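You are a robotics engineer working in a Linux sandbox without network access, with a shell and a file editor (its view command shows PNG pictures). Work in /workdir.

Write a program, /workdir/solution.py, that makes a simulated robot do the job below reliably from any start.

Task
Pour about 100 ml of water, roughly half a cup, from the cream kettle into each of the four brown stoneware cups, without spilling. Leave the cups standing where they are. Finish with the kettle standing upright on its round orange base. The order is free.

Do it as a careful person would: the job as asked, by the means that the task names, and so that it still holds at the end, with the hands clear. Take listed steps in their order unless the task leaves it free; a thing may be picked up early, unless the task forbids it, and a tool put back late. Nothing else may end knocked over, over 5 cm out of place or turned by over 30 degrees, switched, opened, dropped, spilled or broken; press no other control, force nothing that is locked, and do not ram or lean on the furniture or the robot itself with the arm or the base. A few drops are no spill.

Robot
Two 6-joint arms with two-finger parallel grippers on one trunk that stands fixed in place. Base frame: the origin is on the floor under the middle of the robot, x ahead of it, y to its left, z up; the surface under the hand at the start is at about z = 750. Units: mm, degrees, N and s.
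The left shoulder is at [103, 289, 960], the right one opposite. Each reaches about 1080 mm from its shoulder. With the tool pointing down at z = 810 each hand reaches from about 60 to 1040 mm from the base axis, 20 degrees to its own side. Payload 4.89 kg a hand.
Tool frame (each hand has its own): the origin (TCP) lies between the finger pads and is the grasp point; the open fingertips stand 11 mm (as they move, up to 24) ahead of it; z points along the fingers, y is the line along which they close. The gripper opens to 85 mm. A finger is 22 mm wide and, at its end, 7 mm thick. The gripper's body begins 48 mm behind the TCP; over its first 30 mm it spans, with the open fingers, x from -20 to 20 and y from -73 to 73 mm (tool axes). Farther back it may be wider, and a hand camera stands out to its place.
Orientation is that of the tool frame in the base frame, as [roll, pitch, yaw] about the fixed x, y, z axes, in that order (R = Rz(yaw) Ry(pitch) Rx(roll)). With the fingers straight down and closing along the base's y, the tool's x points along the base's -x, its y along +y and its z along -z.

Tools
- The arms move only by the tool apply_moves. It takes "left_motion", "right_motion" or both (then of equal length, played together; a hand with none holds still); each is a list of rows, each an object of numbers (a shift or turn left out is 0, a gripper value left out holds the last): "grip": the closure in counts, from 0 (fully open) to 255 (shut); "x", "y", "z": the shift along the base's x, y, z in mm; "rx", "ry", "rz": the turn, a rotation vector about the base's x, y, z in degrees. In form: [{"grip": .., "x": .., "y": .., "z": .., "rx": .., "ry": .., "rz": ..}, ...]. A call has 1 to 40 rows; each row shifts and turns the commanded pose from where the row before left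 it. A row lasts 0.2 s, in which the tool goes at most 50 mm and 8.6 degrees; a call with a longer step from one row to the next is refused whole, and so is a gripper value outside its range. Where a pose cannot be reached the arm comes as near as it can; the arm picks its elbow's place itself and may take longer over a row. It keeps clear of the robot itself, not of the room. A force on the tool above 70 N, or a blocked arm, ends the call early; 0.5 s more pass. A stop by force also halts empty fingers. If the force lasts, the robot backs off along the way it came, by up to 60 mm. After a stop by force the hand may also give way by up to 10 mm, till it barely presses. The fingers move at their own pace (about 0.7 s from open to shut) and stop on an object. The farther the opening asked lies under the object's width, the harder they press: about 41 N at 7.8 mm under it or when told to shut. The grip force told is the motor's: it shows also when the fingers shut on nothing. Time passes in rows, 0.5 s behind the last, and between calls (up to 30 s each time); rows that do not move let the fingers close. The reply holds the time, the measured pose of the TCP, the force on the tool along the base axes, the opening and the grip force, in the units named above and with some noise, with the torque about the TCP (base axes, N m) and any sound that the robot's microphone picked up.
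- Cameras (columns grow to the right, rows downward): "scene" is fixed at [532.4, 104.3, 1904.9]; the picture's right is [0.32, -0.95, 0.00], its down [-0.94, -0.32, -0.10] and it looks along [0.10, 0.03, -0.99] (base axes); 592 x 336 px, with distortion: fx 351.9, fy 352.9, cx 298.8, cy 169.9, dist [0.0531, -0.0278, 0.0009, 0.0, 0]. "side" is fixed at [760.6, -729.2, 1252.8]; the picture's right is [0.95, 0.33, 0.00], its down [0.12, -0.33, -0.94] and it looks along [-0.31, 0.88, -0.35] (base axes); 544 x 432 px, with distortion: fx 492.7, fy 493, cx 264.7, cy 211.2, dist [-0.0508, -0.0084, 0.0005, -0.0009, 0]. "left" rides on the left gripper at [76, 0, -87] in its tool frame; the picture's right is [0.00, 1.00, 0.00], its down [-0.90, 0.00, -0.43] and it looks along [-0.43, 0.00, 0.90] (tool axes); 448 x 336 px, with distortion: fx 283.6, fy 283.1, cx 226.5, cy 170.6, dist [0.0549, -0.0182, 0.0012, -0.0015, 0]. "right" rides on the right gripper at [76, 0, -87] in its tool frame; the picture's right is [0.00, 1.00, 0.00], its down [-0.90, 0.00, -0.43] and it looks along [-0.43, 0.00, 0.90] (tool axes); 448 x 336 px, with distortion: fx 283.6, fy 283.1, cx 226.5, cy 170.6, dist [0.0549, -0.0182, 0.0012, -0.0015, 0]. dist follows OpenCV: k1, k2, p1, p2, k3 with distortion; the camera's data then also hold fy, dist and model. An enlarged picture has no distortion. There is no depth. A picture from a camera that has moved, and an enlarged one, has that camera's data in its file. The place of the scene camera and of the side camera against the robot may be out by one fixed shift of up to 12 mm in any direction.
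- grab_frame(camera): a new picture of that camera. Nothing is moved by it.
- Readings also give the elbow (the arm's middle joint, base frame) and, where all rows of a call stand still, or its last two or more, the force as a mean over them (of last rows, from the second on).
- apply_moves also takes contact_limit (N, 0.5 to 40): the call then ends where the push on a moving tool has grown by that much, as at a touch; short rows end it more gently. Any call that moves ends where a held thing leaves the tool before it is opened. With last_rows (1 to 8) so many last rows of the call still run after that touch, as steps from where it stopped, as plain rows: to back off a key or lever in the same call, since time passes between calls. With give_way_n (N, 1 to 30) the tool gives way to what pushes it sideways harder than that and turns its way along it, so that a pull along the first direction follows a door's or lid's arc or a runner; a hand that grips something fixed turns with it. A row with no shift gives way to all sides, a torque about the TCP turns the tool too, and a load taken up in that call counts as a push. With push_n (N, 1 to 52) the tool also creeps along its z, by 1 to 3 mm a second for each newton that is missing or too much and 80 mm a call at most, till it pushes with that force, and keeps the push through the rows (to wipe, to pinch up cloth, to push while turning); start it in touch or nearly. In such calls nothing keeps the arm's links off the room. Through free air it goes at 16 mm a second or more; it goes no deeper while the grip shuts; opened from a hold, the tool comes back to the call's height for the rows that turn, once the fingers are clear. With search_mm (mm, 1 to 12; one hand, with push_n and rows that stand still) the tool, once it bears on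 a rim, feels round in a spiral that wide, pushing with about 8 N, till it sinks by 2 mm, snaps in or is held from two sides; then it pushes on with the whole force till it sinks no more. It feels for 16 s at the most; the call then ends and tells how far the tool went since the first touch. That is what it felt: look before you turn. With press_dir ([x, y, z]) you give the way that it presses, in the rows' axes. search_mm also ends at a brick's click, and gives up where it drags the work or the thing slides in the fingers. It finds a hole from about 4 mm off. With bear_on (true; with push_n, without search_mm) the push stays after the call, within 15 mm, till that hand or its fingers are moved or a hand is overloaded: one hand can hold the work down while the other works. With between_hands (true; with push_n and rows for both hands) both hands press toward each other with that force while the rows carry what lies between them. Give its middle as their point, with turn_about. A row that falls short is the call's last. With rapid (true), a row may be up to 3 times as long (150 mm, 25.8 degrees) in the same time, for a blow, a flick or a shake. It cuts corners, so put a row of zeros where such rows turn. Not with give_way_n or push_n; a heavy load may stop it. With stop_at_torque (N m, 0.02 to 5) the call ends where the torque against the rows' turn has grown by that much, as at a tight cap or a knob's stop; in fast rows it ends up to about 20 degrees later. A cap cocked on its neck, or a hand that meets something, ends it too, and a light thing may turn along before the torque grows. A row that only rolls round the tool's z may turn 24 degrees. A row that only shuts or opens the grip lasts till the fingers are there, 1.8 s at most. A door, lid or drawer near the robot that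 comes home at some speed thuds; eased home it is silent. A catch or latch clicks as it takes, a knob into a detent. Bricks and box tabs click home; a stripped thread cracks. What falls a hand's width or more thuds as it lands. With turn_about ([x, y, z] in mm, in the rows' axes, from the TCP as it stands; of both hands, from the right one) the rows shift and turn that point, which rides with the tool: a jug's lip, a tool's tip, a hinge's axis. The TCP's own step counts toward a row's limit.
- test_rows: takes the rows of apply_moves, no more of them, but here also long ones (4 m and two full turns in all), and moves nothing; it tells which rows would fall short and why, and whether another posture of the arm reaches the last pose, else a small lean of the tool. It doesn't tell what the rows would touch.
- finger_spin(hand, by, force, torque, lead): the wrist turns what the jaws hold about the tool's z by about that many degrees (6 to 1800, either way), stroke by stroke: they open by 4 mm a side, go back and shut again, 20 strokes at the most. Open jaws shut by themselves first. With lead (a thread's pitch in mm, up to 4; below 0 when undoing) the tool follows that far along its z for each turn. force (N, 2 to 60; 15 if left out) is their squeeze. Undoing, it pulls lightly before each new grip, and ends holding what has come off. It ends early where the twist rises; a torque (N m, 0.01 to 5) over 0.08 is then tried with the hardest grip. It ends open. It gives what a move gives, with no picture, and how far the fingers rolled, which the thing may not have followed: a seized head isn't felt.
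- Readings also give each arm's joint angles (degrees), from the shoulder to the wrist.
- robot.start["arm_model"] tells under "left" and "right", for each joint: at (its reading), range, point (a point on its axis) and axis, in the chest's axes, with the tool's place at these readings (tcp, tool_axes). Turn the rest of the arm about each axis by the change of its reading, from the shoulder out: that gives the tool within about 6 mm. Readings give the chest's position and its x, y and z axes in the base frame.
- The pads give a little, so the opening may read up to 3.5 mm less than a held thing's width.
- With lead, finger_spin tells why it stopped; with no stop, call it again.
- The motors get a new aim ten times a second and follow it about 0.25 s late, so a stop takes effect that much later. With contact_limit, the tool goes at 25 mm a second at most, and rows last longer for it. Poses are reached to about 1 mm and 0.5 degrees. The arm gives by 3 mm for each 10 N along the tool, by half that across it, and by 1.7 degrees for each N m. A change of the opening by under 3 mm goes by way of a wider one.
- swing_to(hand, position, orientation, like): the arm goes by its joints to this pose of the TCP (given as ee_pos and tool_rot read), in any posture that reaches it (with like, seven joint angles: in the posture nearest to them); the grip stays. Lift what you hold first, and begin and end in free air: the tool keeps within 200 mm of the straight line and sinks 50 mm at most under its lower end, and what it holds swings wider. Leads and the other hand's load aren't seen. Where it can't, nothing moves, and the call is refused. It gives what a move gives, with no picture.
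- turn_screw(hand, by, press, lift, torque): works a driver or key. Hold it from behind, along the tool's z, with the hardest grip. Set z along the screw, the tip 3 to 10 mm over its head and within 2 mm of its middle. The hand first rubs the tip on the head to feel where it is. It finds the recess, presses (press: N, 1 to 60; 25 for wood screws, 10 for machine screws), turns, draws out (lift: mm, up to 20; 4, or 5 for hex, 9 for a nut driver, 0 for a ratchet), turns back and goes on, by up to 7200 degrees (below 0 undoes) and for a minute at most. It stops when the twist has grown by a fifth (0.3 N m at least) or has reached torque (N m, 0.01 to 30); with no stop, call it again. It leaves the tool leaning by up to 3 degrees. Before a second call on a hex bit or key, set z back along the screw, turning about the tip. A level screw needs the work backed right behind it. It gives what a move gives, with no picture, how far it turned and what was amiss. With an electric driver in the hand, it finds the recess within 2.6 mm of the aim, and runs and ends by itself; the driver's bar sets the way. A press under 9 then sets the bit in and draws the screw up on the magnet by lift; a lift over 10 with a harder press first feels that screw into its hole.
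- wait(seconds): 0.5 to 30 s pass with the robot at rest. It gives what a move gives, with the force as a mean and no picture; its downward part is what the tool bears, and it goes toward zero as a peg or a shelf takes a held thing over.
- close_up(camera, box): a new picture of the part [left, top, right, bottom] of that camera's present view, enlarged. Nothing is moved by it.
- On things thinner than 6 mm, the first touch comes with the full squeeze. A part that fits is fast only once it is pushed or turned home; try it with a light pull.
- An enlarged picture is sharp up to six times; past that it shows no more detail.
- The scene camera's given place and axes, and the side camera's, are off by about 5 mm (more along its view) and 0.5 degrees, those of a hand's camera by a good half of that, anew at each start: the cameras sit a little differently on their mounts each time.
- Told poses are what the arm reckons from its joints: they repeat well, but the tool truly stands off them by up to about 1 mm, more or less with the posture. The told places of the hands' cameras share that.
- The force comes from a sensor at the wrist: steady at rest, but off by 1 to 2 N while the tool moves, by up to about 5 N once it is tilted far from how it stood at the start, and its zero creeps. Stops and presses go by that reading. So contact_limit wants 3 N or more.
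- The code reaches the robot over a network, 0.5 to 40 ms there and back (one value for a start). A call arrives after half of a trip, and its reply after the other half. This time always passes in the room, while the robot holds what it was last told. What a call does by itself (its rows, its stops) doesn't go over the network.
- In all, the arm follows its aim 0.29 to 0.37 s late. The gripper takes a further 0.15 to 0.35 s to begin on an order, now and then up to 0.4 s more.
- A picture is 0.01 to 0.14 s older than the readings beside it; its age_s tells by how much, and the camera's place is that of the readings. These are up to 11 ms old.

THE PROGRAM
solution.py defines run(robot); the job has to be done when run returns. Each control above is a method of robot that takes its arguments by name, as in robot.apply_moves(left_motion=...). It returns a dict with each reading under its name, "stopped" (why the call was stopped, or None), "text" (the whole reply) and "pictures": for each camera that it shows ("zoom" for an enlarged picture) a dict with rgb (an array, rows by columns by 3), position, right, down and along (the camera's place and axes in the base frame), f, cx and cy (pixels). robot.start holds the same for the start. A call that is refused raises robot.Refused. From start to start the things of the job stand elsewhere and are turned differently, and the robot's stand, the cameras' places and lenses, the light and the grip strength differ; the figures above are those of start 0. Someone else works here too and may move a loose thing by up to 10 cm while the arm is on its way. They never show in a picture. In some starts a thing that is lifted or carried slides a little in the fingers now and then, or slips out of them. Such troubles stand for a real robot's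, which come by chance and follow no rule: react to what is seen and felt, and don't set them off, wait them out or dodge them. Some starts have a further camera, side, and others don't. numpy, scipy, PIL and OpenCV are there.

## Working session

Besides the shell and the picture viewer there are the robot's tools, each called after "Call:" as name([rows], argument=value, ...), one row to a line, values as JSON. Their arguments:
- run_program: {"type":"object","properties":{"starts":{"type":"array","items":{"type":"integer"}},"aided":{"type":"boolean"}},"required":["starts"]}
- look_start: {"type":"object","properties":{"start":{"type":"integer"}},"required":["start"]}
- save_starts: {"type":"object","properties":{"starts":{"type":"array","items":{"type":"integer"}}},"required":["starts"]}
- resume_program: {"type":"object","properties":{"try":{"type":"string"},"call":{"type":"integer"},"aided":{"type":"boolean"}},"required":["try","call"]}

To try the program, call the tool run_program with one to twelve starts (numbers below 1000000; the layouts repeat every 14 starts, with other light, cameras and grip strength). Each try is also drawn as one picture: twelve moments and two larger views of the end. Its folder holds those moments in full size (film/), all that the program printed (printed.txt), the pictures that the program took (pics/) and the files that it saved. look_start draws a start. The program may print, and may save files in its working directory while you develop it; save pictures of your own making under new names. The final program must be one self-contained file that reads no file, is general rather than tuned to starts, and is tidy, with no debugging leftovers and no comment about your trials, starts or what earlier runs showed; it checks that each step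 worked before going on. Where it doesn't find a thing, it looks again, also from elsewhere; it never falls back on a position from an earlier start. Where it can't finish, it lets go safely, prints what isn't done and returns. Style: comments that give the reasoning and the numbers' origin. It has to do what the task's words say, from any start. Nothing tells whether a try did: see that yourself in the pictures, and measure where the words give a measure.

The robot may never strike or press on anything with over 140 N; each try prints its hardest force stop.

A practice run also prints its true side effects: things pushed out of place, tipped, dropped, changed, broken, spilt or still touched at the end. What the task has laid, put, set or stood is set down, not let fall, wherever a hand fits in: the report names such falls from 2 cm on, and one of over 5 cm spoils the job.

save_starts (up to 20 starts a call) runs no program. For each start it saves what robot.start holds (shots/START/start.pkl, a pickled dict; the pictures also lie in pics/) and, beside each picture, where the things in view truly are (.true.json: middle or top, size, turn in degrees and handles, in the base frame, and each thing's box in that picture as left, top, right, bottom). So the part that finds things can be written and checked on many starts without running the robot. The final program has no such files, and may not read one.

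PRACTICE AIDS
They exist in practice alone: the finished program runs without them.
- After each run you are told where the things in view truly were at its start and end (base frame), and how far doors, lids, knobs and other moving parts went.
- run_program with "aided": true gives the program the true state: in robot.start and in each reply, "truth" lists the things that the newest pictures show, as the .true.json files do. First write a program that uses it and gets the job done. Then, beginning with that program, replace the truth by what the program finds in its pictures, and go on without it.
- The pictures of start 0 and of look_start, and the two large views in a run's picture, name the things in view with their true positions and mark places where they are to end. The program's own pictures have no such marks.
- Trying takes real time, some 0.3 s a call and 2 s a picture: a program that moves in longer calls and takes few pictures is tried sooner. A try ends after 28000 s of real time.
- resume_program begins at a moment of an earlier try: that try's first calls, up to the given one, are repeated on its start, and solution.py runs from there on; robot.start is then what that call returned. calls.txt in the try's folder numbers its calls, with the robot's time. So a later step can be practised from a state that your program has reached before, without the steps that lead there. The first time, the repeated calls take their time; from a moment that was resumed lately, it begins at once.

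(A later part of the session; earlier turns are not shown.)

Call:
run_program(starts=[52,53,54,55,56,57,58,59,60,61,62,63])

```text
start 52: the program ran to its end; ended at 305 s after 138 calls; force stops 0; side effects: none; picture: runs/024_start52/film.png
truly, at the start (base frame, mm): electric kettle middle [889.0, -160.0, 824.0], turned 32.0 degrees; stoneware cup middle [825.0, 197.0, 785.0], turned 93.0 degrees; stoneware cup middle [724.0, 334.0, 785.0], turned -8.0 degrees; stoneware cup middle [584.0, 92.0, 785.0], turned -120.0 degrees; stoneware cup middle [467.0, 260.0, 785.0], turned -127.0 degrees; kettle base top [812.0, 505.0, 766.0], turned -90.0 degrees; mobile phone middle [563.0, 429.0, 755.0], turned -84.0 degrees; earbud case lid middle [682.0, 496.0, 770.0], turned to -0.0 degrees (shut 0.0, open 100.0); earbud case middle [682.0, 496.0, 757.0], turned -66.0 degrees; teaspoon middle [532.0, -578.0, 757.0], turned -2.0 degrees; tea bag middle [497.0, -660.0, 760.0]; tea bag middle [560.0, -658.0, 760.0]; lipstick middle [724.0, 503.0, 755.0], turned -74.0 degrees; bamboo dish middle [560.0, -658.0, 757.0], turned -89.0 degrees; tea bag middle [623.0, -656.0, 760.0]; cleaning cloth middle [645.0, -411.0, 755.0], its own corners [[497.0, -362.0, 751.0], [633.0, -545.0, 751.0], [775.0, -464.0, 775.0], [644.0, -292.0, 773.0]], 66% lying open
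truly, at the end (base frame, mm): electric kettle middle [796.0, 509.0, 840.0], turned 163.0 degrees; stoneware cup middle [825.0, 197.0, 785.0], turned 94.0 degrees; stoneware cup middle [724.0, 334.0, 785.0], turned -8.0 degrees; stoneware cup middle [584.0, 92.0, 785.0], turned -120.0 degrees; stoneware cup middle [467.0, 260.0, 785.0], turned -127.0 degrees; kettle base top [812.0, 505.0, 766.0], turned -90.0 degrees; desk light switch rocker middle [80.0, 585.0, 1143.0], turned to 7.0 degrees (shut -7.0, open 7.0); mobile phone middle [563.0, 429.0, 755.0], turned -84.0 degrees; tea bag middle [497.0, -660.0, 760.0]; teaspoon middle [532.0, -578.0, 757.0], turned -2.0 degrees; tea bag middle [560.0, -658.0, 760.0]; bamboo dish middle [560.0, -658.0, 757.0], turned -89.0 degrees
truly, parts that move: earbud case lid turns from 0 (shut) to 100 (open) degrees: -0 at the start, -0 to -0 on the way, -0 at the end; desk light switch rocker turns from -7 (shut) to 7 (open) degrees: 7 at the start, 7 to 7 on the way, 7 at the end; kettle lid turns from 0 (shut) to 80 (open) degrees: 0 at the start, 0 to 0 on the way, 0 at the end; kettle lid button slides from 0 (shut) to 3 (open) mm: -0 at the start, -0 to -0 on the way, -0 at the end; kettle switch turns from 0 (shut) to 14 (open) degrees: -0 at the start, -0 to -0 on the way, 0 at the end
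Done: cup 1 holds about 102 ml.
Done: cup 2 holds about 104 ml.
Done: cup 3 holds about 91 ml.
Not done: cup 4 holds about 146 ml.
Done: the kettle is on its base.

start 53: the program ran to its end; ended at 230 s after 111 calls; force stops 0; side effects: none; picture: runs/024_start53/film.png
truly, at the start (base frame, mm): electric kettle middle [550.0, -219.0, 824.0], turned -2.0 degrees; stoneware cup middle [753.0, 251.0, 785.0], turned 58.0 degrees; stoneware cup middle [801.0, -84.0, 785.0], turned -179.0 degrees; stoneware cup middle [459.0, 257.0, 785.0], turned -68.0 degrees; stoneware cup middle [581.0, 109.0, 785.0], turned 128.0 degrees; kettle base top [812.0, 505.0, 766.0], turned -90.0 degrees; kettle lid middle [533.0, -218.0, 896.0], turned to 0.0 degrees (shut 0.0, open 80.0); kettle lid button middle [605.0, -221.0, 898.0], slid to -0.0 (shut 0.0, open 3.0); kettle switch middle [611.0, -221.0, 765.0], turned to -0.0 degrees (shut 0.0, open 14.0); mobile phone middle [563.0, 429.0, 755.0], turned -84.0 degrees; earbud case lid middle [682.0, 496.0, 770.0], turned to -0.0 degrees (shut 0.0, open 100.0); earbud case middle [682.0, 496.0, 757.0], turned -66.0 degrees
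truly, at the end (base frame, mm): electric kettle middle [796.0, 510.0, 840.0], turned 171.0 degrees; stoneware cup middle [753.0, 251.0, 785.0], turned 58.0 degrees; stoneware cup middle [801.0, -84.0, 785.0], turned -179.0 degrees; stoneware cup middle [459.0, 257.0, 785.0], turned -68.0 degrees; stoneware cup middle [581.0, 109.0, 785.0], turned 128.0 degrees; kettle base top [812.0, 505.0, 766.0], turned -90.0 degrees; desk light switch rocker middle [80.0, 585.0, 1143.0], turned to 7.0 degrees (shut -7.0, open 7.0); mobile phone middle [563.0, 429.0, 755.0], turned -84.0 degrees; tea bag middle [497.0, -660.0, 760.0]; teaspoon middle [532.0, -578.0, 757.0], turned -2.0 degrees; tea bag middle [560.0, -658.0, 760.0]; bamboo dish middle [560.0, -658.0, 757.0], turned -89.0 degrees
truly, parts that move: kettle lid turns from 0 (shut) to 80 (open) degrees: 0 at the start, 0 to 0 on the way, 0 at the end; kettle lid button slides from 0 (shut) to 3 (open) mm: -0 at the start, -0 to -0 on the way, -0 at the end; kettle switch turns from 0 (shut) to 14 (open) degrees: -0 at the start, -0 to -0 on the way, 0 at the end; earbud case lid turns from 0 (shut) to 100 (open) degrees: -0 at the start, -0 to -0 on the way, -0 at the end; desk light switch rocker turns from -7 (shut) to 7 (open) degrees: 7 at the start, 7 to 7 on the way, 7 at the end
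Done: cup 1 holds about 95 ml.
Done: cup 2 holds about 99 ml.
Done: cup 3 holds about 94 ml.
Done: cup 4 holds about 98 ml.
Done: the kettle is on its base.

start 54: the program ran to its end; ended at 423 s after 197 calls; force stops 0; side effects: none; picture: runs/024_start54/film.png
truly, at the start (base frame, mm): electric kettle middle [864.0, -108.0, 824.0], turned 146.0 degrees; stoneware cup middle [977.0, 143.0, 785.0], turned 179.0 degrees; stoneware cup middle [832.0, 132.0, 785.0], turned 77.0 degrees; stoneware cup middle [727.0, 211.0, 785.0], turned 104.0 degrees; stoneware cup middle [499.0, 88.0, 785.0], turned -67.0 degrees; kettle base top [862.0, 555.0, 766.0], turned -90.0 degrees; tea bag middle [547.0, -610.0, 760.0]; teaspoon middle [582.0, -528.0, 757.0], turned -2.0 degrees; tea bag middle [610.0, -608.0, 760.0]; bamboo dish middle [610.0, -608.0, 757.0], turned -89.0 degrees; mobile phone middle [613.0, 479.0, 755.0], turned -84.0 degrees
truly, at the end (base frame, mm): electric kettle middle [849.0, 556.0, 840.0], turned 168.0 degrees; stoneware cup middle [977.0, 143.0, 785.0], turned 179.0 degrees; stoneware cup middle [832.0, 132.0, 785.0], turned 77.0 degrees; stoneware cup middle [727.0, 211.0, 785.0], turned 104.0 degrees; stoneware cup middle [499.0, 88.0, 785.0], turned -67.0 degrees; kettle base top [863.0, 554.0, 766.0], turned -90.0 degrees; desk light switch rocker middle [130.0, 635.0, 1143.0], turned to 7.0 degrees (shut -7.0, open 7.0); tea bag middle [547.0, -610.0, 760.0]; teaspoon middle [582.0, -528.0, 757.0], turned -2.0 degrees; mobile phone middle [613.0, 479.0, 755.0], turned -84.0 degrees
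truly, parts that move: desk light switch rocker turns from -7 (shut) to 7 (open) degrees: 7 at the start, 7 to 7 on the way, 7 at the end; kettle lid turns from 0 (shut) to 80 (open) degrees: 0 at the start, 0 to 0 on the way, 0 at the end; kettle lid button slides from 0 (shut) to 3 (open) mm: -0 at the start, -0 to -0 on the way, -0 at the end; kettle switch turns from 0 (shut) to 14 (open) degrees: -0 at the start, -0 to -0 on the way, 0 at the end; earbud case lid turns from 0 (shut) to 100 (open) degrees: -0 at the start, -0 to -0 on the way, -0 at the end
Trouble: the kettle is not seated on its base
Done: cup 1 holds about 96 ml.
Done: cup 2 holds about 99 ml.
Done: cup 3 holds about 103 ml.
Done: cup 4 holds about 104 ml.
Done: the kettle is on its base.

start 55: the program ran to its end; ended at 243 s after 114 calls; force stops 0; side effects: none; picture: runs/024_start55/film.png
truly, at the start (base frame, mm): electric kettle middle [755.0, -17.0, 824.0], turned -177.0 degrees; stoneware cup middle [939.0, 123.0, 785.0], turned -49.0 degrees; stoneware cup middle [794.0, 158.0, 785.0], turned -124.0 degrees; stoneware cup middle [469.0, 148.0, 785.0], turned -90.0 degrees; stoneware cup middle [524.0, -88.0, 785.0], turned -131.0 degrees; kettle base top [812.0, 505.0, 766.0], turned -90.0 degrees; kettle lid button middle [699.0, -20.0, 898.0], slid to -0.0 (shut 0.0, open 3.0); kettle lid middle [771.0, -16.0, 896.0], turned to 0.0 degrees (shut 0.0, open 80.0); mobile phone middle [563.0, 429.0, 755.0], turned -84.0 degrees; kettle switch middle [693.0, -20.0, 765.0], turned to -0.0 degrees (shut 0.0, open 14.0); earbud case lid middle [682.0, 496.0, 770.0], turned to -0.0 degrees (shut 0.0, open 100.0); earbud case middle [682.0, 496.0, 757.0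], turned -66.0 degrees; lipstick middle [724.0, 503.0, 755.0], turned -74.0 degrees
truly, at the end (base frame, mm): electric kettle middle [826.0, 498.0, 840.0], turned -32.0 degrees; stoneware cup middle [939.0, 123.0, 785.0], turned -49.0 degrees; stoneware cup middle [794.0, 158.0, 785.0], turned -124.0 degrees; stoneware cup middle [469.0, 148.0, 785.0], turned -90.0 degrees; stoneware cup middle [524.0, -88.0, 785.0], turned -131.0 degrees; kettle base top [812.0, 505.0, 766.0], turned -90.0 degrees; mobile phone middle [563.0, 429.0, 755.0], turned -84.0 degrees; tea bag middle [497.0, -660.0, 760.0]; teaspoon middle [532.0, -578.0, 757.0], turned -2.0 degrees; tea bag middle [560.0, -658.0, 760.0]; bamboo dish middle [560.0, -658.0, 757.0], turned -89.0 degrees
truly, parts that move: kettle lid button slides from 0 (shut) to 3 (open) mm: -0 at the start, -0 to -0 on the way, -0 at the end; kettle lid turns from 0 (shut) to 80 (open) degrees: 0 at the start, 0 to 0 on the way, 0 at the end; kettle switch turns from 0 (shut) to 14 (open) degrees: -0 at the start, -0 to -0 on the way, 0 at the end; earbud case lid turns from 0 (shut) to 100 (open) degrees: -0 at the start, -0 to -0 on the way, -0 at the end; top desk drawer slides from 0 (shut) to 360 (open) mm: 0 at the start, 0 to 0 on the way, 0 at the end
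Done: cup 1 holds about 102 ml.
Done: cup 2 holds about 102 ml.
Done: cup 3 holds about 95 ml.
Done: cup 4 holds about 99 ml.
Done: the kettle is on its base.

start 56: the program ran to its end; ended at 333 s after 153 calls; force stops 0; side effects: none; picture: runs/024_start56/film.png
truly, at the start (base frame, mm): electric kettle middle [566.0, -188.0, 824.0], turned 10.0 degrees; stoneware cup middle [715.0, 204.0, 785.0], turned -91.0 degrees; stoneware cup middle [816.0, 315.0, 785.0], turned -66.0 degrees; stoneware cup middle [590.0, 323.0, 785.0], turned -14.0 degrees; stoneware cup middle [601.0, 118.0, 785.0], turned 138.0 degrees; kettle base top [812.0, 505.0, 766.0], turned -90.0 degrees; kettle lid middle [550.0, -191.0, 896.0], turned to 0.0 degrees (shut 0.0, open 80.0); kettle lid button middle [621.0, -178.0, 898.0], slid to -0.0 (shut 0.0, open 3.0); kettle switch middle [627.0, -177.0, 765.0], turned to -0.0 degrees (shut 0.0, open 14.0); mobile phone middle [563.0, 429.0, 755.0], turned -84.0 degrees; earbud case lid middle [682.0, 496.0, 770.0], turned to -0.0 degrees (shut 0.0, open 100.0); earbud case middle [682.0, 496.0, 757.0], turned -66.0 degrees
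truly, at the end (base frame, mm): electric kettle middle [819.0, 491.0, 840.0], turned -55.0 degrees; stoneware cup middle [715.0, 204.0, 785.0], turned -91.0 degrees; stoneware cup middle [816.0, 315.0, 785.0], turned -66.0 degrees; stoneware cup middle [589.0, 322.0, 785.0], turned -15.0 degrees; stoneware cup middle [601.0, 118.0, 785.0], turned 138.0 degrees; kettle base top [812.0, 505.0, 766.0], turned -90.0 degrees; mobile phone middle [563.0, 429.0, 755.0], turned -84.0 degrees; tea bag middle [497.0, -660.0, 760.0]; teaspoon middle [532.0, -578.0, 757.0], turned -2.0 degrees; tea bag middle [560.0, -658.0, 760.0]; bamboo dish middle [560.0, -658.0, 757.0], turned -89.0 degrees
truly, parts that move: kettle lid turns from 0 (shut) to 80 (open) degrees: 0 at the start, 0 to 0 on the way, 0 at the end; kettle lid button slides from 0 (shut) to 3 (open) mm: -0 at the start, -0 to -0 on the way, -0 at the end; kettle switch turns from 0 (shut) to 14 (open) degrees: -0 at the start, -0 to -0 on the way, 0 at the end; earbud case lid turns from 0 (shut) to 100 (open) degrees: -0 at the start, -0 to -0 on the way, -0 at the end
Done: cup 1 holds about 92 ml.
Done: cup 2 holds about 98 ml.
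Done: cup 3 holds about 96 ml.
Done: cup 4 holds about 92 ml.
Done: the kettle is on its base.

start 57: the program ran to its end; ended at 247 s after 116 calls; force stops 0; side effects: none; picture: runs/024_start57/film.png
truly, at the start (base frame, mm): electric kettle middle [520.0, -122.0, 824.0], turned -77.0 degrees; stoneware cup middle [717.0, 133.0, 785.0], turned -149.0 degrees; stoneware cup middle [892.0, 122.0, 785.0], turned -138.0 degrees; stoneware cup middle [811.0, 355.0, 785.0], turned 163.0 degrees; stoneware cup middle [525.0, 175.0, 785.0], turned -61.0 degrees; kettle base top [947.0, 296.0, 766.0], turned -89.0 degrees; kettle lid button middle [532.0, -177.0, 898.0], slid to -0.0 (shut 0.0, open 3.0); kettle lid middle [516.0, -106.0, 896.0], turned to 0.0 degrees (shut 0.0, open 80.0); kettle switch middle [533.0, -183.0, 765.0], turned to -0.0 degrees (shut 0.0, open 14.0); mobile phone middle [613.0, 429.0, 755.0], turned -84.0 degrees
truly, at the end (base frame, mm): electric kettle middle [952.0, 282.0, 840.0], turned -72.0 degrees; stoneware cup middle [717.0, 133.0, 785.0], turned -149.0 degrees; stoneware cup middle [892.0, 122.0, 785.0], turned -138.0 degrees; stoneware cup middle [811.0, 355.0, 785.0], turned 163.0 degrees; stoneware cup middle [525.0, 175.0, 785.0], turned -61.0 degrees; kettle base top [947.0, 296.0, 766.0], turned -89.0 degrees; mobile phone middle [613.0, 429.0, 755.0], turned -84.0 degrees; tea bag middle [547.0, -660.0, 760.0]; teaspoon middle [582.0, -578.0, 757.0], turned -2.0 degrees
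truly, parts that move: kettle lid button slides from 0 (shut) to 3 (open) mm: -0 at the start, -0 to -0 on the way, -0 at the end; kettle lid turns from 0 (shut) to 80 (open) degrees: 0 at the start, 0 to 0 on the way, 0 at the end; kettle switch turns from 0 (shut) to 14 (open) degrees: -0 at the start, -0 to -0 on the way, 0 at the end; earbud case lid turns from 0 (shut) to 100 (open) degrees: -0 at the start, -0 to -0 on the way, -0 at the end
Done: cup 1 holds about 94 ml.
Done: cup 2 holds about 97 ml.
Done: cup 3 holds about 96 ml.
Done: cup 4 holds about 100 ml.
Done: the kettle is on its base.

start 58: the program ran to its end; ended at 232 s after 110 calls; force stops 0; side effects: none; picture: runs/024_start58/film.png
truly, at the start (base frame, mm): electric kettle middle [659.0, -113.0, 824.0], turned 1.0 degrees; stoneware cup middle [959.0, 114.0, 785.0], turned 172.0 degrees; stoneware cup middle [793.0, 15.0, 785.0], turned -92.0 degrees; stoneware cup middle [700.0, 192.0, 785.0], turned -8.0 degrees; stoneware cup middle [625.0, 78.0, 785.0], turned -134.0 degrees; kettle base top [812.0, 505.0, 766.0], turned -90.0 degrees; kettle lid middle [643.0, -113.0, 896.0], turned to 0.0 degrees (shut 0.0, open 80.0); kettle lid button middle [715.0, -112.0, 898.0], slid to -0.0 (shut 0.0, open 3.0); kettle switch middle [721.0, -112.0, 765.0], turned to -0.0 degrees (shut 0.0, open 14.0); mobile phone middle [563.0, 429.0, 755.0], turned -84.0 degrees; cleaning cloth middle [645.0, -411.0, 755.0], its own corners [[497.0, -362.0, 751.0], [633.0, -545.0, 751.0], [775.0, -464.0, 775.0], [644.0, -292.0, 773.0]], 66% lying open
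truly, at the end (base frame, mm): electric kettle middle [797.0, 510.0, 840.0], turned 170.0 degrees; stoneware cup middle [959.0, 114.0, 785.0], turned 172.0 degrees; stoneware cup middle [793.0, 15.0, 785.0], turned -92.0 degrees; stoneware cup middle [700.0, 192.0, 785.0], turned -8.0 degrees; stoneware cup middle [625.0, 78.0, 785.0], turned -134.0 degrees; kettle base top [812.0, 505.0, 766.0], turned -90.0 degrees; mobile phone middle [563.0, 429.0, 755.0], turned -84.0 degrees; tea bag middle [497.0, -660.0, 760.0]; teaspoon middle [532.0, -578.0, 757.0], turned -2.0 degrees; tea bag middle [560.0, -658.0, 760.0]; bamboo dish middle [560.0, -658.0, 757.0], turned -89.0 degrees
truly, parts that move: kettle lid turns from 0 (shut) to 80 (open) degrees: 0 at the start, 0 to 0 on the way, 0 at the end; kettle lid button slides from 0 (shut) to 3 (open) mm: -0 at the start, -0 to -0 on the way, -0 at the end; kettle switch turns from 0 (shut) to 14 (open) degrees: -0 at the start, -0 to -0 on the way, 0 at the end; earbud case lid turns from 0 (shut) to 100 (open) degrees: -0 at the start, -0 to -0 on the way, -0 at the end
Done: cup 1 holds about 101 ml.
Done: cup 2 holds about 102 ml.
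Done: cup 3 holds about 97 ml.
Done: cup 4 holds about 102 ml.
Done: the kettle is on its base.

start 59: the program ran to its end; ended at 293 s after 133 calls; force stops 0; side effects: none; picture: runs/024_start59/film.png
truly, at the start (base frame, mm): electric kettle middle [589.0, 10.0, 824.0], turned -23.0 degrees; stoneware cup middle [884.0, 352.0, 785.0], turned -14.0 degrees; stoneware cup middle [911.0, -11.0, 785.0], turned 96.0 degrees; stoneware cup middle [652.0, 258.0, 785.0], turned -129.0 degrees; stoneware cup middle [478.0, 262.0, 785.0], turned 145.0 degrees; kettle base top [812.0, 555.0, 766.0], turned -90.0 degrees; kettle lid middle [574.0, 17.0, 896.0], turned to 0.0 degrees (shut 0.0, open 80.0); kettle lid button middle [641.0, -11.0, 898.0], slid to -0.0 (shut 0.0, open 3.0); mobile phone middle [563.0, 479.0, 755.0], turned -84.0 degrees; kettle switch middle [646.0, -14.0, 765.0], turned to -0.0 degrees (shut 0.0, open 14.0); earbud case lid middle [682.0, 546.0, 770.0], turned to -0.0 degrees (shut 0.0, open 100.0); earbud case middle [682.0, 546.0, 757.0], turned -66.0 degrees; lipstick middle [725.0, 553.0, 755.0], turned -74.0 degrees
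truly, at the end (base frame, mm): electric kettle middle [799.0, 557.0, 840.0], turned 170.0 degrees; stoneware cup middle [884.0, 352.0, 785.0], turned -14.0 degrees; stoneware cup middle [911.0, -11.0, 785.0], turned 96.0 degrees; stoneware cup middle [652.0, 258.0, 785.0], turned -129.0 degrees; stoneware cup middle [478.0, 262.0, 785.0], turned 145.0 degrees; kettle base top [812.0, 555.0, 766.0], turned -90.0 degrees; tea bag middle [497.0, -610.0, 760.0]; teaspoon middle [532.0, -528.0, 757.0], turned -2.0 degrees; desk light switch rocker middle [80.0, 634.0, 1143.0], turned to 7.0 degrees (shut -7.0, open 7.0); mobile phone middle [563.0, 479.0, 755.0], turned -84.0 degrees; tea bag middle [560.0, -608.0, 760.0]; bamboo dish middle [560.0, -608.0, 757.0], turned -89.0 degrees
truly, parts that move: kettle lid turns from 0 (shut) to 80 (open) degrees: 0 at the start, 0 to 0 on the way, 0 at the end; kettle lid button slides from 0 (shut) to 3 (open) mm: -0 at the start, -0 to -0 on the way, -0 at the end; kettle switch turns from 0 (shut) to 14 (open) degrees: -0 at the start, -0 to -0 on the way, 0 at the end; earbud case lid turns from 0 (shut) to 100 (open) degrees: -0 at the start, -0 to -0 on the way, -0 at the end; desk light switch rocker turns from -7 (shut) to 7 (open) degrees: 7 at the start, 7 to 7 on the way, 7 at the end
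Done: cup 1 holds about 99 ml.
Done: cup 2 holds about 96 ml.
Done: cup 3 holds about 104 ml.
Done: cup 4 holds about 106 ml.
Done: the kettle is on its base.

start 60: the program ran to its end; ended at 249 s after 121 calls; force stops 0; side effects: none; picture: runs/024_start60/film.png
truly, at the start (base frame, mm): electric kettle middle [501.0, -35.0, 824.0], turned 33.0 degrees; stoneware cup middle [784.0, 222.0, 785.0], turned 120.0 degrees; stoneware cup middle [943.0, 257.0, 785.0], turned 42.0 degrees; stoneware cup middle [502.0, 263.0, 785.0], turned -4.0 degrees; stoneware cup middle [610.0, 222.0, 785.0], turned -121.0 degrees; kettle base top [812.0, 505.0, 766.0], turned -90.0 degrees; kettle lid middle [487.0, -44.0, 896.0], turned to 0.0 degrees (shut 0.0, open 80.0); kettle lid button middle [548.0, -4.0, 898.0], slid to -0.0 (shut 0.0, open 3.0); kettle switch middle [553.0, -1.0, 765.0], turned to -0.0 degrees (shut 0.0, open 14.0); mobile phone middle [563.0, 429.0, 755.0], turned -84.0 degrees; desk light switch rocker middle [80.0, 584.0, 1143.0], turned to 7.0 degrees (shut -7.0, open 7.0)
truly, at the end (base frame, mm): electric kettle middle [797.0, 507.0, 840.0], turned 165.0 degrees; stoneware cup middle [784.0, 222.0, 785.0], turned 120.0 degrees; stoneware cup middle [943.0, 257.0, 785.0], turned 42.0 degrees; stoneware cup middle [502.0, 263.0, 785.0], turned -4.0 degrees; stoneware cup middle [610.0, 222.0, 785.0], turned -121.0 degrees; kettle base top [812.0, 504.0, 766.0], turned -90.0 degrees; desk light switch rocker middle [80.0, 584.0, 1143.0], turned to 7.0 degrees (shut -7.0, open 7.0); mobile phone middle [563.0, 429.0, 755.0], turned -84.0 degrees; tea bag middle [497.0, -660.0, 760.0]; teaspoon middle [532.0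, -578.0, 757.0], turned -2.0 degrees; tea bag middle [560.0, -658.0, 760.0]; bamboo dish middle [560.0, -658.0, 757.0], turned -89.0 degrees
truly, parts that move: kettle lid turns from 0 (shut) to 80 (open) degrees: 0 at the start, 0 to 0 on the way, 0 at the end; kettle lid button slides from 0 (shut) to 3 (open) mm: -0 at the start, -0 to -0 on the way, -0 at the end; kettle switch turns from 0 (shut) to 14 (open) degrees: -0 at the start, -0 to -0 on the way, 0 at the end; desk light switch rocker turns from -7 (shut) to 7 (open) degrees: 7 at the start, 7 to 7 on the way, 7 at the end; earbud case lid turns from 0 (shut) to 100 (open) degrees: -0 at the start, -0 to -0 on the way, -0 at the end
Done: cup 1 holds about 98 ml.
Done: cup 2 holds about 99 ml.
Done: cup 3 holds about 103 ml.
Done: cup 4 holds about 103 ml.
Done: the kettle is on its base.

start 61: the program ran to its end; ended at 377 s after 173 calls; force stops 0; side effects: none; picture: runs/024_start61/film.png
truly, at the start (base frame, mm): electric kettle middle [731.0, -87.0, 824.0], turned 44.0 degrees; stoneware cup middle [791.0, 155.0, 785.0], turned 127.0 degrees; stoneware cup middle [966.0, 98.0, 785.0], turned -177.0 degrees; stoneware cup middle [527.0, 110.0, 785.0], turned -14.0 degrees; stoneware cup middle [671.0, 84.0, 785.0], turned -111.0 degrees; kettle base top [834.0, 367.0, 766.0], turned -173.0 degrees; kettle lid middle [719.0, -98.0, 896.0], turned to 0.0 degrees (shut 0.0, open 80.0); mobile phone middle [613.0, 429.0, 755.0], turned -84.0 degrees; kettle lid button middle [772.0, -48.0, 898.0], slid to -0.0 (shut 0.0, open 3.0); earbud case lid middle [732.0, 496.0, 770.0], turned to -0.0 degrees (shut 0.0, open 100.0); earbud case middle [732.0, 496.0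, 757.0], turned -66.0 degrees; lipstick middle [774.0, 503.0, 755.0], turned -74.0 degrees; kettle base middle [834.0, 367.0, 764.0], turned -173.0 degrees
truly, at the end (base frame, mm): electric kettle middle [828.0, 382.0, 840.0], turned 120.0 degrees; stoneware cup middle [791.0, 155.0, 785.0], turned 127.0 degrees; stoneware cup middle [966.0, 98.0, 785.0], turned -177.0 degrees; stoneware cup middle [527.0, 110.0, 785.0], turned -14.0 degrees; stoneware cup middle [671.0, 84.0, 785.0], turned -111.0 degrees; kettle base top [834.0, 367.0, 766.0], turned -173.0 degrees; mobile phone middle [613.0, 429.0, 755.0], turned -84.0 degrees; tea bag middle [547.0, -660.0, 760.0]; teaspoon middle [582.0, -578.0, 757.0], turned -2.0 degrees
truly, parts that move: kettle lid turns from 0 (shut) to 80 (open) degrees: 0 at the start, 0 to 0 on the way, 0 at the end; kettle lid button slides from 0 (shut) to 3 (open) mm: -0 at the start, -0 to -0 on the way, -0 at the end; earbud case lid turns from 0 (shut) to 100 (open) degrees: -0 at the start, -0 to -0 on the way, -0 at the end; kettle switch turns from 0 (shut) to 14 (open) degrees: -0 at the start, -0 to -0 on the way, 0 at the end
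Done: cup 1 holds about 96 ml.
Done: cup 2 holds about 100 ml.
Done: cup 3 holds about 102 ml.
Done: cup 4 holds about 100 ml.
Done: the kettle is on its base.

start 62: the program ran to its end; ended at 293 s after 136 calls; force stops 0; side effects: none; picture: runs/024_start62/film.png
truly, at the start (base frame, mm): electric kettle middle [657.0, -24.0, 824.0], turned 13.0 degrees; stoneware cup middle [973.0, 362.0, 785.0], turned -152.0 degrees; stoneware cup middle [850.0, 162.0, 785.0], turned -10.0 degrees; stoneware cup middle [631.0, 218.0, 785.0], turned 97.0 degrees; stoneware cup middle [520.0, 144.0, 785.0], turned -19.0 degrees; kettle base top [862.0, 505.0, 766.0], turned -90.0 degrees; kettle lid middle [641.0, -28.0, 896.0], turned to 0.0 degrees (shut 0.0, open 80.0); kettle lid button middle [712.0, -12.0, 898.0], slid to -0.0 (shut 0.0, open 3.0); kettle switch middle [718.0, -11.0, 765.0], turned to -0.0 degrees (shut 0.0, open 14.0); desk light switch rocker middle [130.0, 584.0, 1143.0], turned to 7.0 degrees (shut -7.0, open 7.0); mobile phone middle [613.0, 429.0, 755.0], turned -84.0 degrees
truly, at the end (base frame, mm): electric kettle middle [848.0, 510.0, 840.0], turned 166.0 degrees; stoneware cup middle [973.0, 362.0, 785.0], turned -152.0 degrees; stoneware cup middle [850.0, 162.0, 785.0], turned -10.0 degrees; stoneware cup middle [631.0, 218.0, 785.0], turned 97.0 degrees; stoneware cup middle [520.0, 144.0, 785.0], turned -19.0 degrees; kettle base top [863.0, 505.0, 766.0], turned -90.0 degrees; desk light switch rocker middle [130.0, 584.0, 1143.0], turned to 7.0 degrees (shut -7.0, open 7.0); mobile phone middle [613.0, 429.0, 755.0], turned -84.0 degrees; tea bag middle [547.0, -660.0, 760.0]; teaspoon middle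 [582.0, -578.0, 757.0], turned -2.0 degrees
truly, parts that move: kettle lid turns from 0 (shut) to 80 (open) degrees: 0 at the start, 0 to 0 on the way, 0 at the end; kettle lid button slides from 0 (shut) to 3 (open) mm: -0 at the start, -0 to -0 on the way, -0 at the end; kettle switch turns from 0 (shut) to 14 (open) degrees: -0 at the start, -0 to -0 on the way, 0 at the end; desk light switch rocker turns from -7 (shut) to 7 (open) degrees: 7 at the start, 7 to 7 on the way, 7 at the end; top desk drawer slides from 0 (shut) to 360 (open) mm: 0 at the start, 0 to 0 on the way, 0 at the end; earbud case lid turns from 0 (shut) to 100 (open) degrees: -0 at the start, -0 to -0 on the way, -0 at the end; middle desk drawer slides from 0 (shut) to 360 (open) mm: 0 at the start, 0 to 0 on the way, 0 at the end
Done: cup 1 holds about 100 ml.
Done: cup 2 holds about 106 ml.
Done: cup 3 holds about 96 ml.
Done: cup 4 holds about 99 ml.
Done: the kettle is on its base.

start 63: the program ran to its end; ended at 226 s after 109 calls; force stops 0; side effects: none; picture: runs/024_start63/film.png
truly, at the start (base frame, mm): electric kettle middle [557.0, -71.0, 824.0], turned 170.0 degrees; stoneware cup middle [759.0, 304.0, 785.0], turned -15.0 degrees; stoneware cup middle [625.0, 266.0, 785.0], turned 19.0 degrees; stoneware cup middle [653.0, 109.0, 785.0], turned -40.0 degrees; stoneware cup middle [453.0, 160.0, 785.0], turned 144.0 degrees; kettle base top [812.0, 505.0, 766.0], turned -90.0 degrees; kettle lid button middle [502.0, -62.0, 898.0], slid to -0.0 (shut 0.0, open 3.0); kettle lid middle [573.0, -74.0, 896.0], turned to 0.0 degrees (shut 0.0, open 80.0); kettle switch middle [496.0, -61.0, 765.0], turned to -0.0 degrees (shut 0.0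, open 14.0); mobile phone middle [563.0, 429.0, 755.0], turned -84.0 degrees
truly, at the end (base frame, mm): electric kettle middle [797.0, 506.0, 840.0], turned 167.0 degrees; stoneware cup middle [759.0, 304.0, 785.0], turned -15.0 degrees; stoneware cup middle [625.0, 266.0, 785.0], turned 19.0 degrees; stoneware cup middle [653.0, 109.0, 785.0], turned -40.0 degrees; stoneware cup middle [453.0, 160.0, 785.0], turned 144.0 degrees; kettle base top [812.0, 504.0, 766.0], turned -90.0 degrees; mobile phone middle [563.0, 429.0, 755.0], turned -84.0 degrees; tea bag middle [497.0, -660.0, 760.0]; teaspoon middle [532.0, -578.0, 757.0], turned -2.0 degrees; tea bag middle [560.0, -658.0, 760.0]; bamboo dish middle [560.0, -658.0, 757.0], turned -89.0 degrees
truly, parts that move: kettle lid button slides from 0 (shut) to 3 (open) mm: -0 at the start, -0 to -0 on the way, -0 at the end; kettle lid turns from 0 (shut) to 80 (open) degrees: 0 at the start, 0 to 0 on the way, 0 at the end; kettle switch turns from 0 (shut) to 14 (open) degrees: -0 at the start, -0 to -0 on the way, 0 at the end; earbud case lid turns from 0 (shut) to 100 (open) degrees: -0 at the start, -0 to -0 on the way, -0 at the end
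Done: cup 1 holds about 91 ml.
Done: cup 2 holds about 106 ml.
Done: cup 3 holds about 98 ml.
Done: cup 4 holds about 98 ml.
Done: the kettle is on its base.
```

```bash
cd /workdir && ls && python st.py 024 2>&1 | head -80
```

```text
an.py
an2.py
b1.py
b2.py
b3.py
b4.py
b5.py
b6.py
bak
cov.py
dat.py
e1.py
e2.py
e3.py
e4.py
e5.py
e6.py
ed.py
final.py
h9.py
k2.py
kd.pkl
kd.py
l2.py
l3.py
l4.py
l5.py
l6.py
l7.py
l8.py
l9.py
ld.pkl
ld.py
lg.py
lg2.py
lg3.py
lg4.py
lib0.py
m2.py
mk.sh
mock.py
oor.py
ov.py
p1.py
pics
pv.py
pv2.py
q1.py
q2.py
runs
sc.py
sh.py
shots
sl.py
solution.py
src
src_v1
st.py
start0
stp.py
t1.py
t2.py
t3.py
t4.py
t5.py
tr.py
v
v1.py
v2.py
v3.py
v4.py
v5.py
v6.py
v7.py
vw.py
wl.py
024_start52 t 305 | 70 102 | 104 | 91 | 51 146  touch 3 B1  max slide/lean [ 5.5  10.25  3.83]
024_start53 t 230 | 74 95 | 99 | 94 | 98  touch B2  max slide/lean [-0.25  4.    4.99]
024_start54 t 423 | 82 83 83 96 | 99 | 103 | 104  touch 3 4 B6 B-1  max slide/lean [ 8.75 16.   17.19]
024_start55 t 243 | 73 72 102 | 102 | 95 | 99  touch B2  max slide/lean [0.   5.25 5.37]
024_start56 t 333 | 77 92 | 98 | 96 | 92  touch -0 1 B0  max slide/lean [ 7.25 15.5  12.9 ]
024_start57 t 247 | 68 94 | | 97 | 96 | 100  touch B-1  max slide/lean [4.25 2.25 2.76]
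024_start58 t 232 | 72 101 | 102 | 97 | 102  touch B-0  max slide/lean [1.75 1.5  2.7 ]
024_start59 t 293 | 70 99 | 96 | | 104 | 106  touch 2 B-0  max slide/lean [16.75 17.25  5.17]
024_start60 t 249 | | 79 79 98 | 99 | 103 | 103  touch B-2  max slide/lean [5.5  2.5  2.39]
024_start61 t 377 | | | 66 66 65 96 | 100 | 102 | 100  touch -2 -3 B1  max slide/lean [13.    9.25  2.95]
024_start62 t 293 | 74 100 | 106 | | 96 | 99  touch 2 B5  max slide/lean [ 9.5  10.    2.14]
024_start63 t 226 | 64 91 | 106 | 98 | 98  touch B-1  max slide/lean [-0.5   6.25  7.02]
('wall_score', 'look_at_desk', True) 24 [(0.11, '61', 7), (0.75, '53', 8), (0.95, '59', 5), (0.96, '57', 7)]
('base_score', 'look_at_desk', True) 12 [(0.88, '52', 5), (0.93, '53', 8), (0.93, '63', 6), (0.95, '55', 5)]
('lid_score', 'look_at_desk', True) 12 [(0.81, '55', 5), (0.91, '57', 7), (0.91, '60', 6), (0.92, '59', 5)]
('heading_score', 'look_at_desk', True) 12 [(0.69, '52', 5), (0.86, '57', 7), (0.86, '60', 6), (0.87, '61', 7)]
('cup_score', 'look_at_desk', True) 52 [(0.64, '55', 5), (0.64, '60', 6), (0.68, '52', 5), (0.68, '54', 64)]
('fingers_score', 'calibrate', False) 24 [(0.63, '53', 10), (0.66, '54', 8), (0.68, '59', 7), (0.7, '57', 8)]
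('lid_score', 'look_down_on_kettle', False) 49 [(0.4, '60', 46), (0.58, '56', 54), (0.61, '62', 11), (0.62, '57', 45)]
('heading_score', 'look_down_on_kettle', False) 35 [(0.41, '57', 45), (0.41, '62', 11), (0.47, '58', 10), (0.47, '61', 11)]
('handle_score', 'take', False) 22 [(0.69, '53', 12), (0.7, '56', 12), (0.72, '52', 9), (0.72, '54', 66)]
('handle_score', 'look_at_load', False) 233 [(0.69, '54', 27), (0.72, '56', 21), (0.72, '56', 24), (0.72, '62', 33)]
('rim_score', 'look_past_kettle', False) 121 [(0.85, '56', 14), (0.86, '56', 34), (0.86, '56', 36), (0.88, '56', 30)]
('water', 'look_past_kettle', False) [(0.19, '62', 30), (0.21, '62', 38), (0.24, '53', 36)] [(0.69, '52', 41), (0.77, '61', 30), (0.78, '61', 27), (0.78, '61', 37)]
('cup_score', 'pour', True) 61 [(0.36, '60', 19), (0.39, '54', 22), (0.4, '60', 13), (0.41, '55', 16)]
('base_score', 'look_past_kettle', False) 13 [(0.72, '61', 60), (0.73, '52', 47), (0.74, '59', 46), (0.76, '53', 42)]
('wall_score', 'tour', False) 1 [(0.69, '61', 8)]
('cup_score', 'tour', False) 4 [(0.27, '61', 8), (0.28, '61', 8), (0.43, '61', 8), (0.55, '61', 8)]
```

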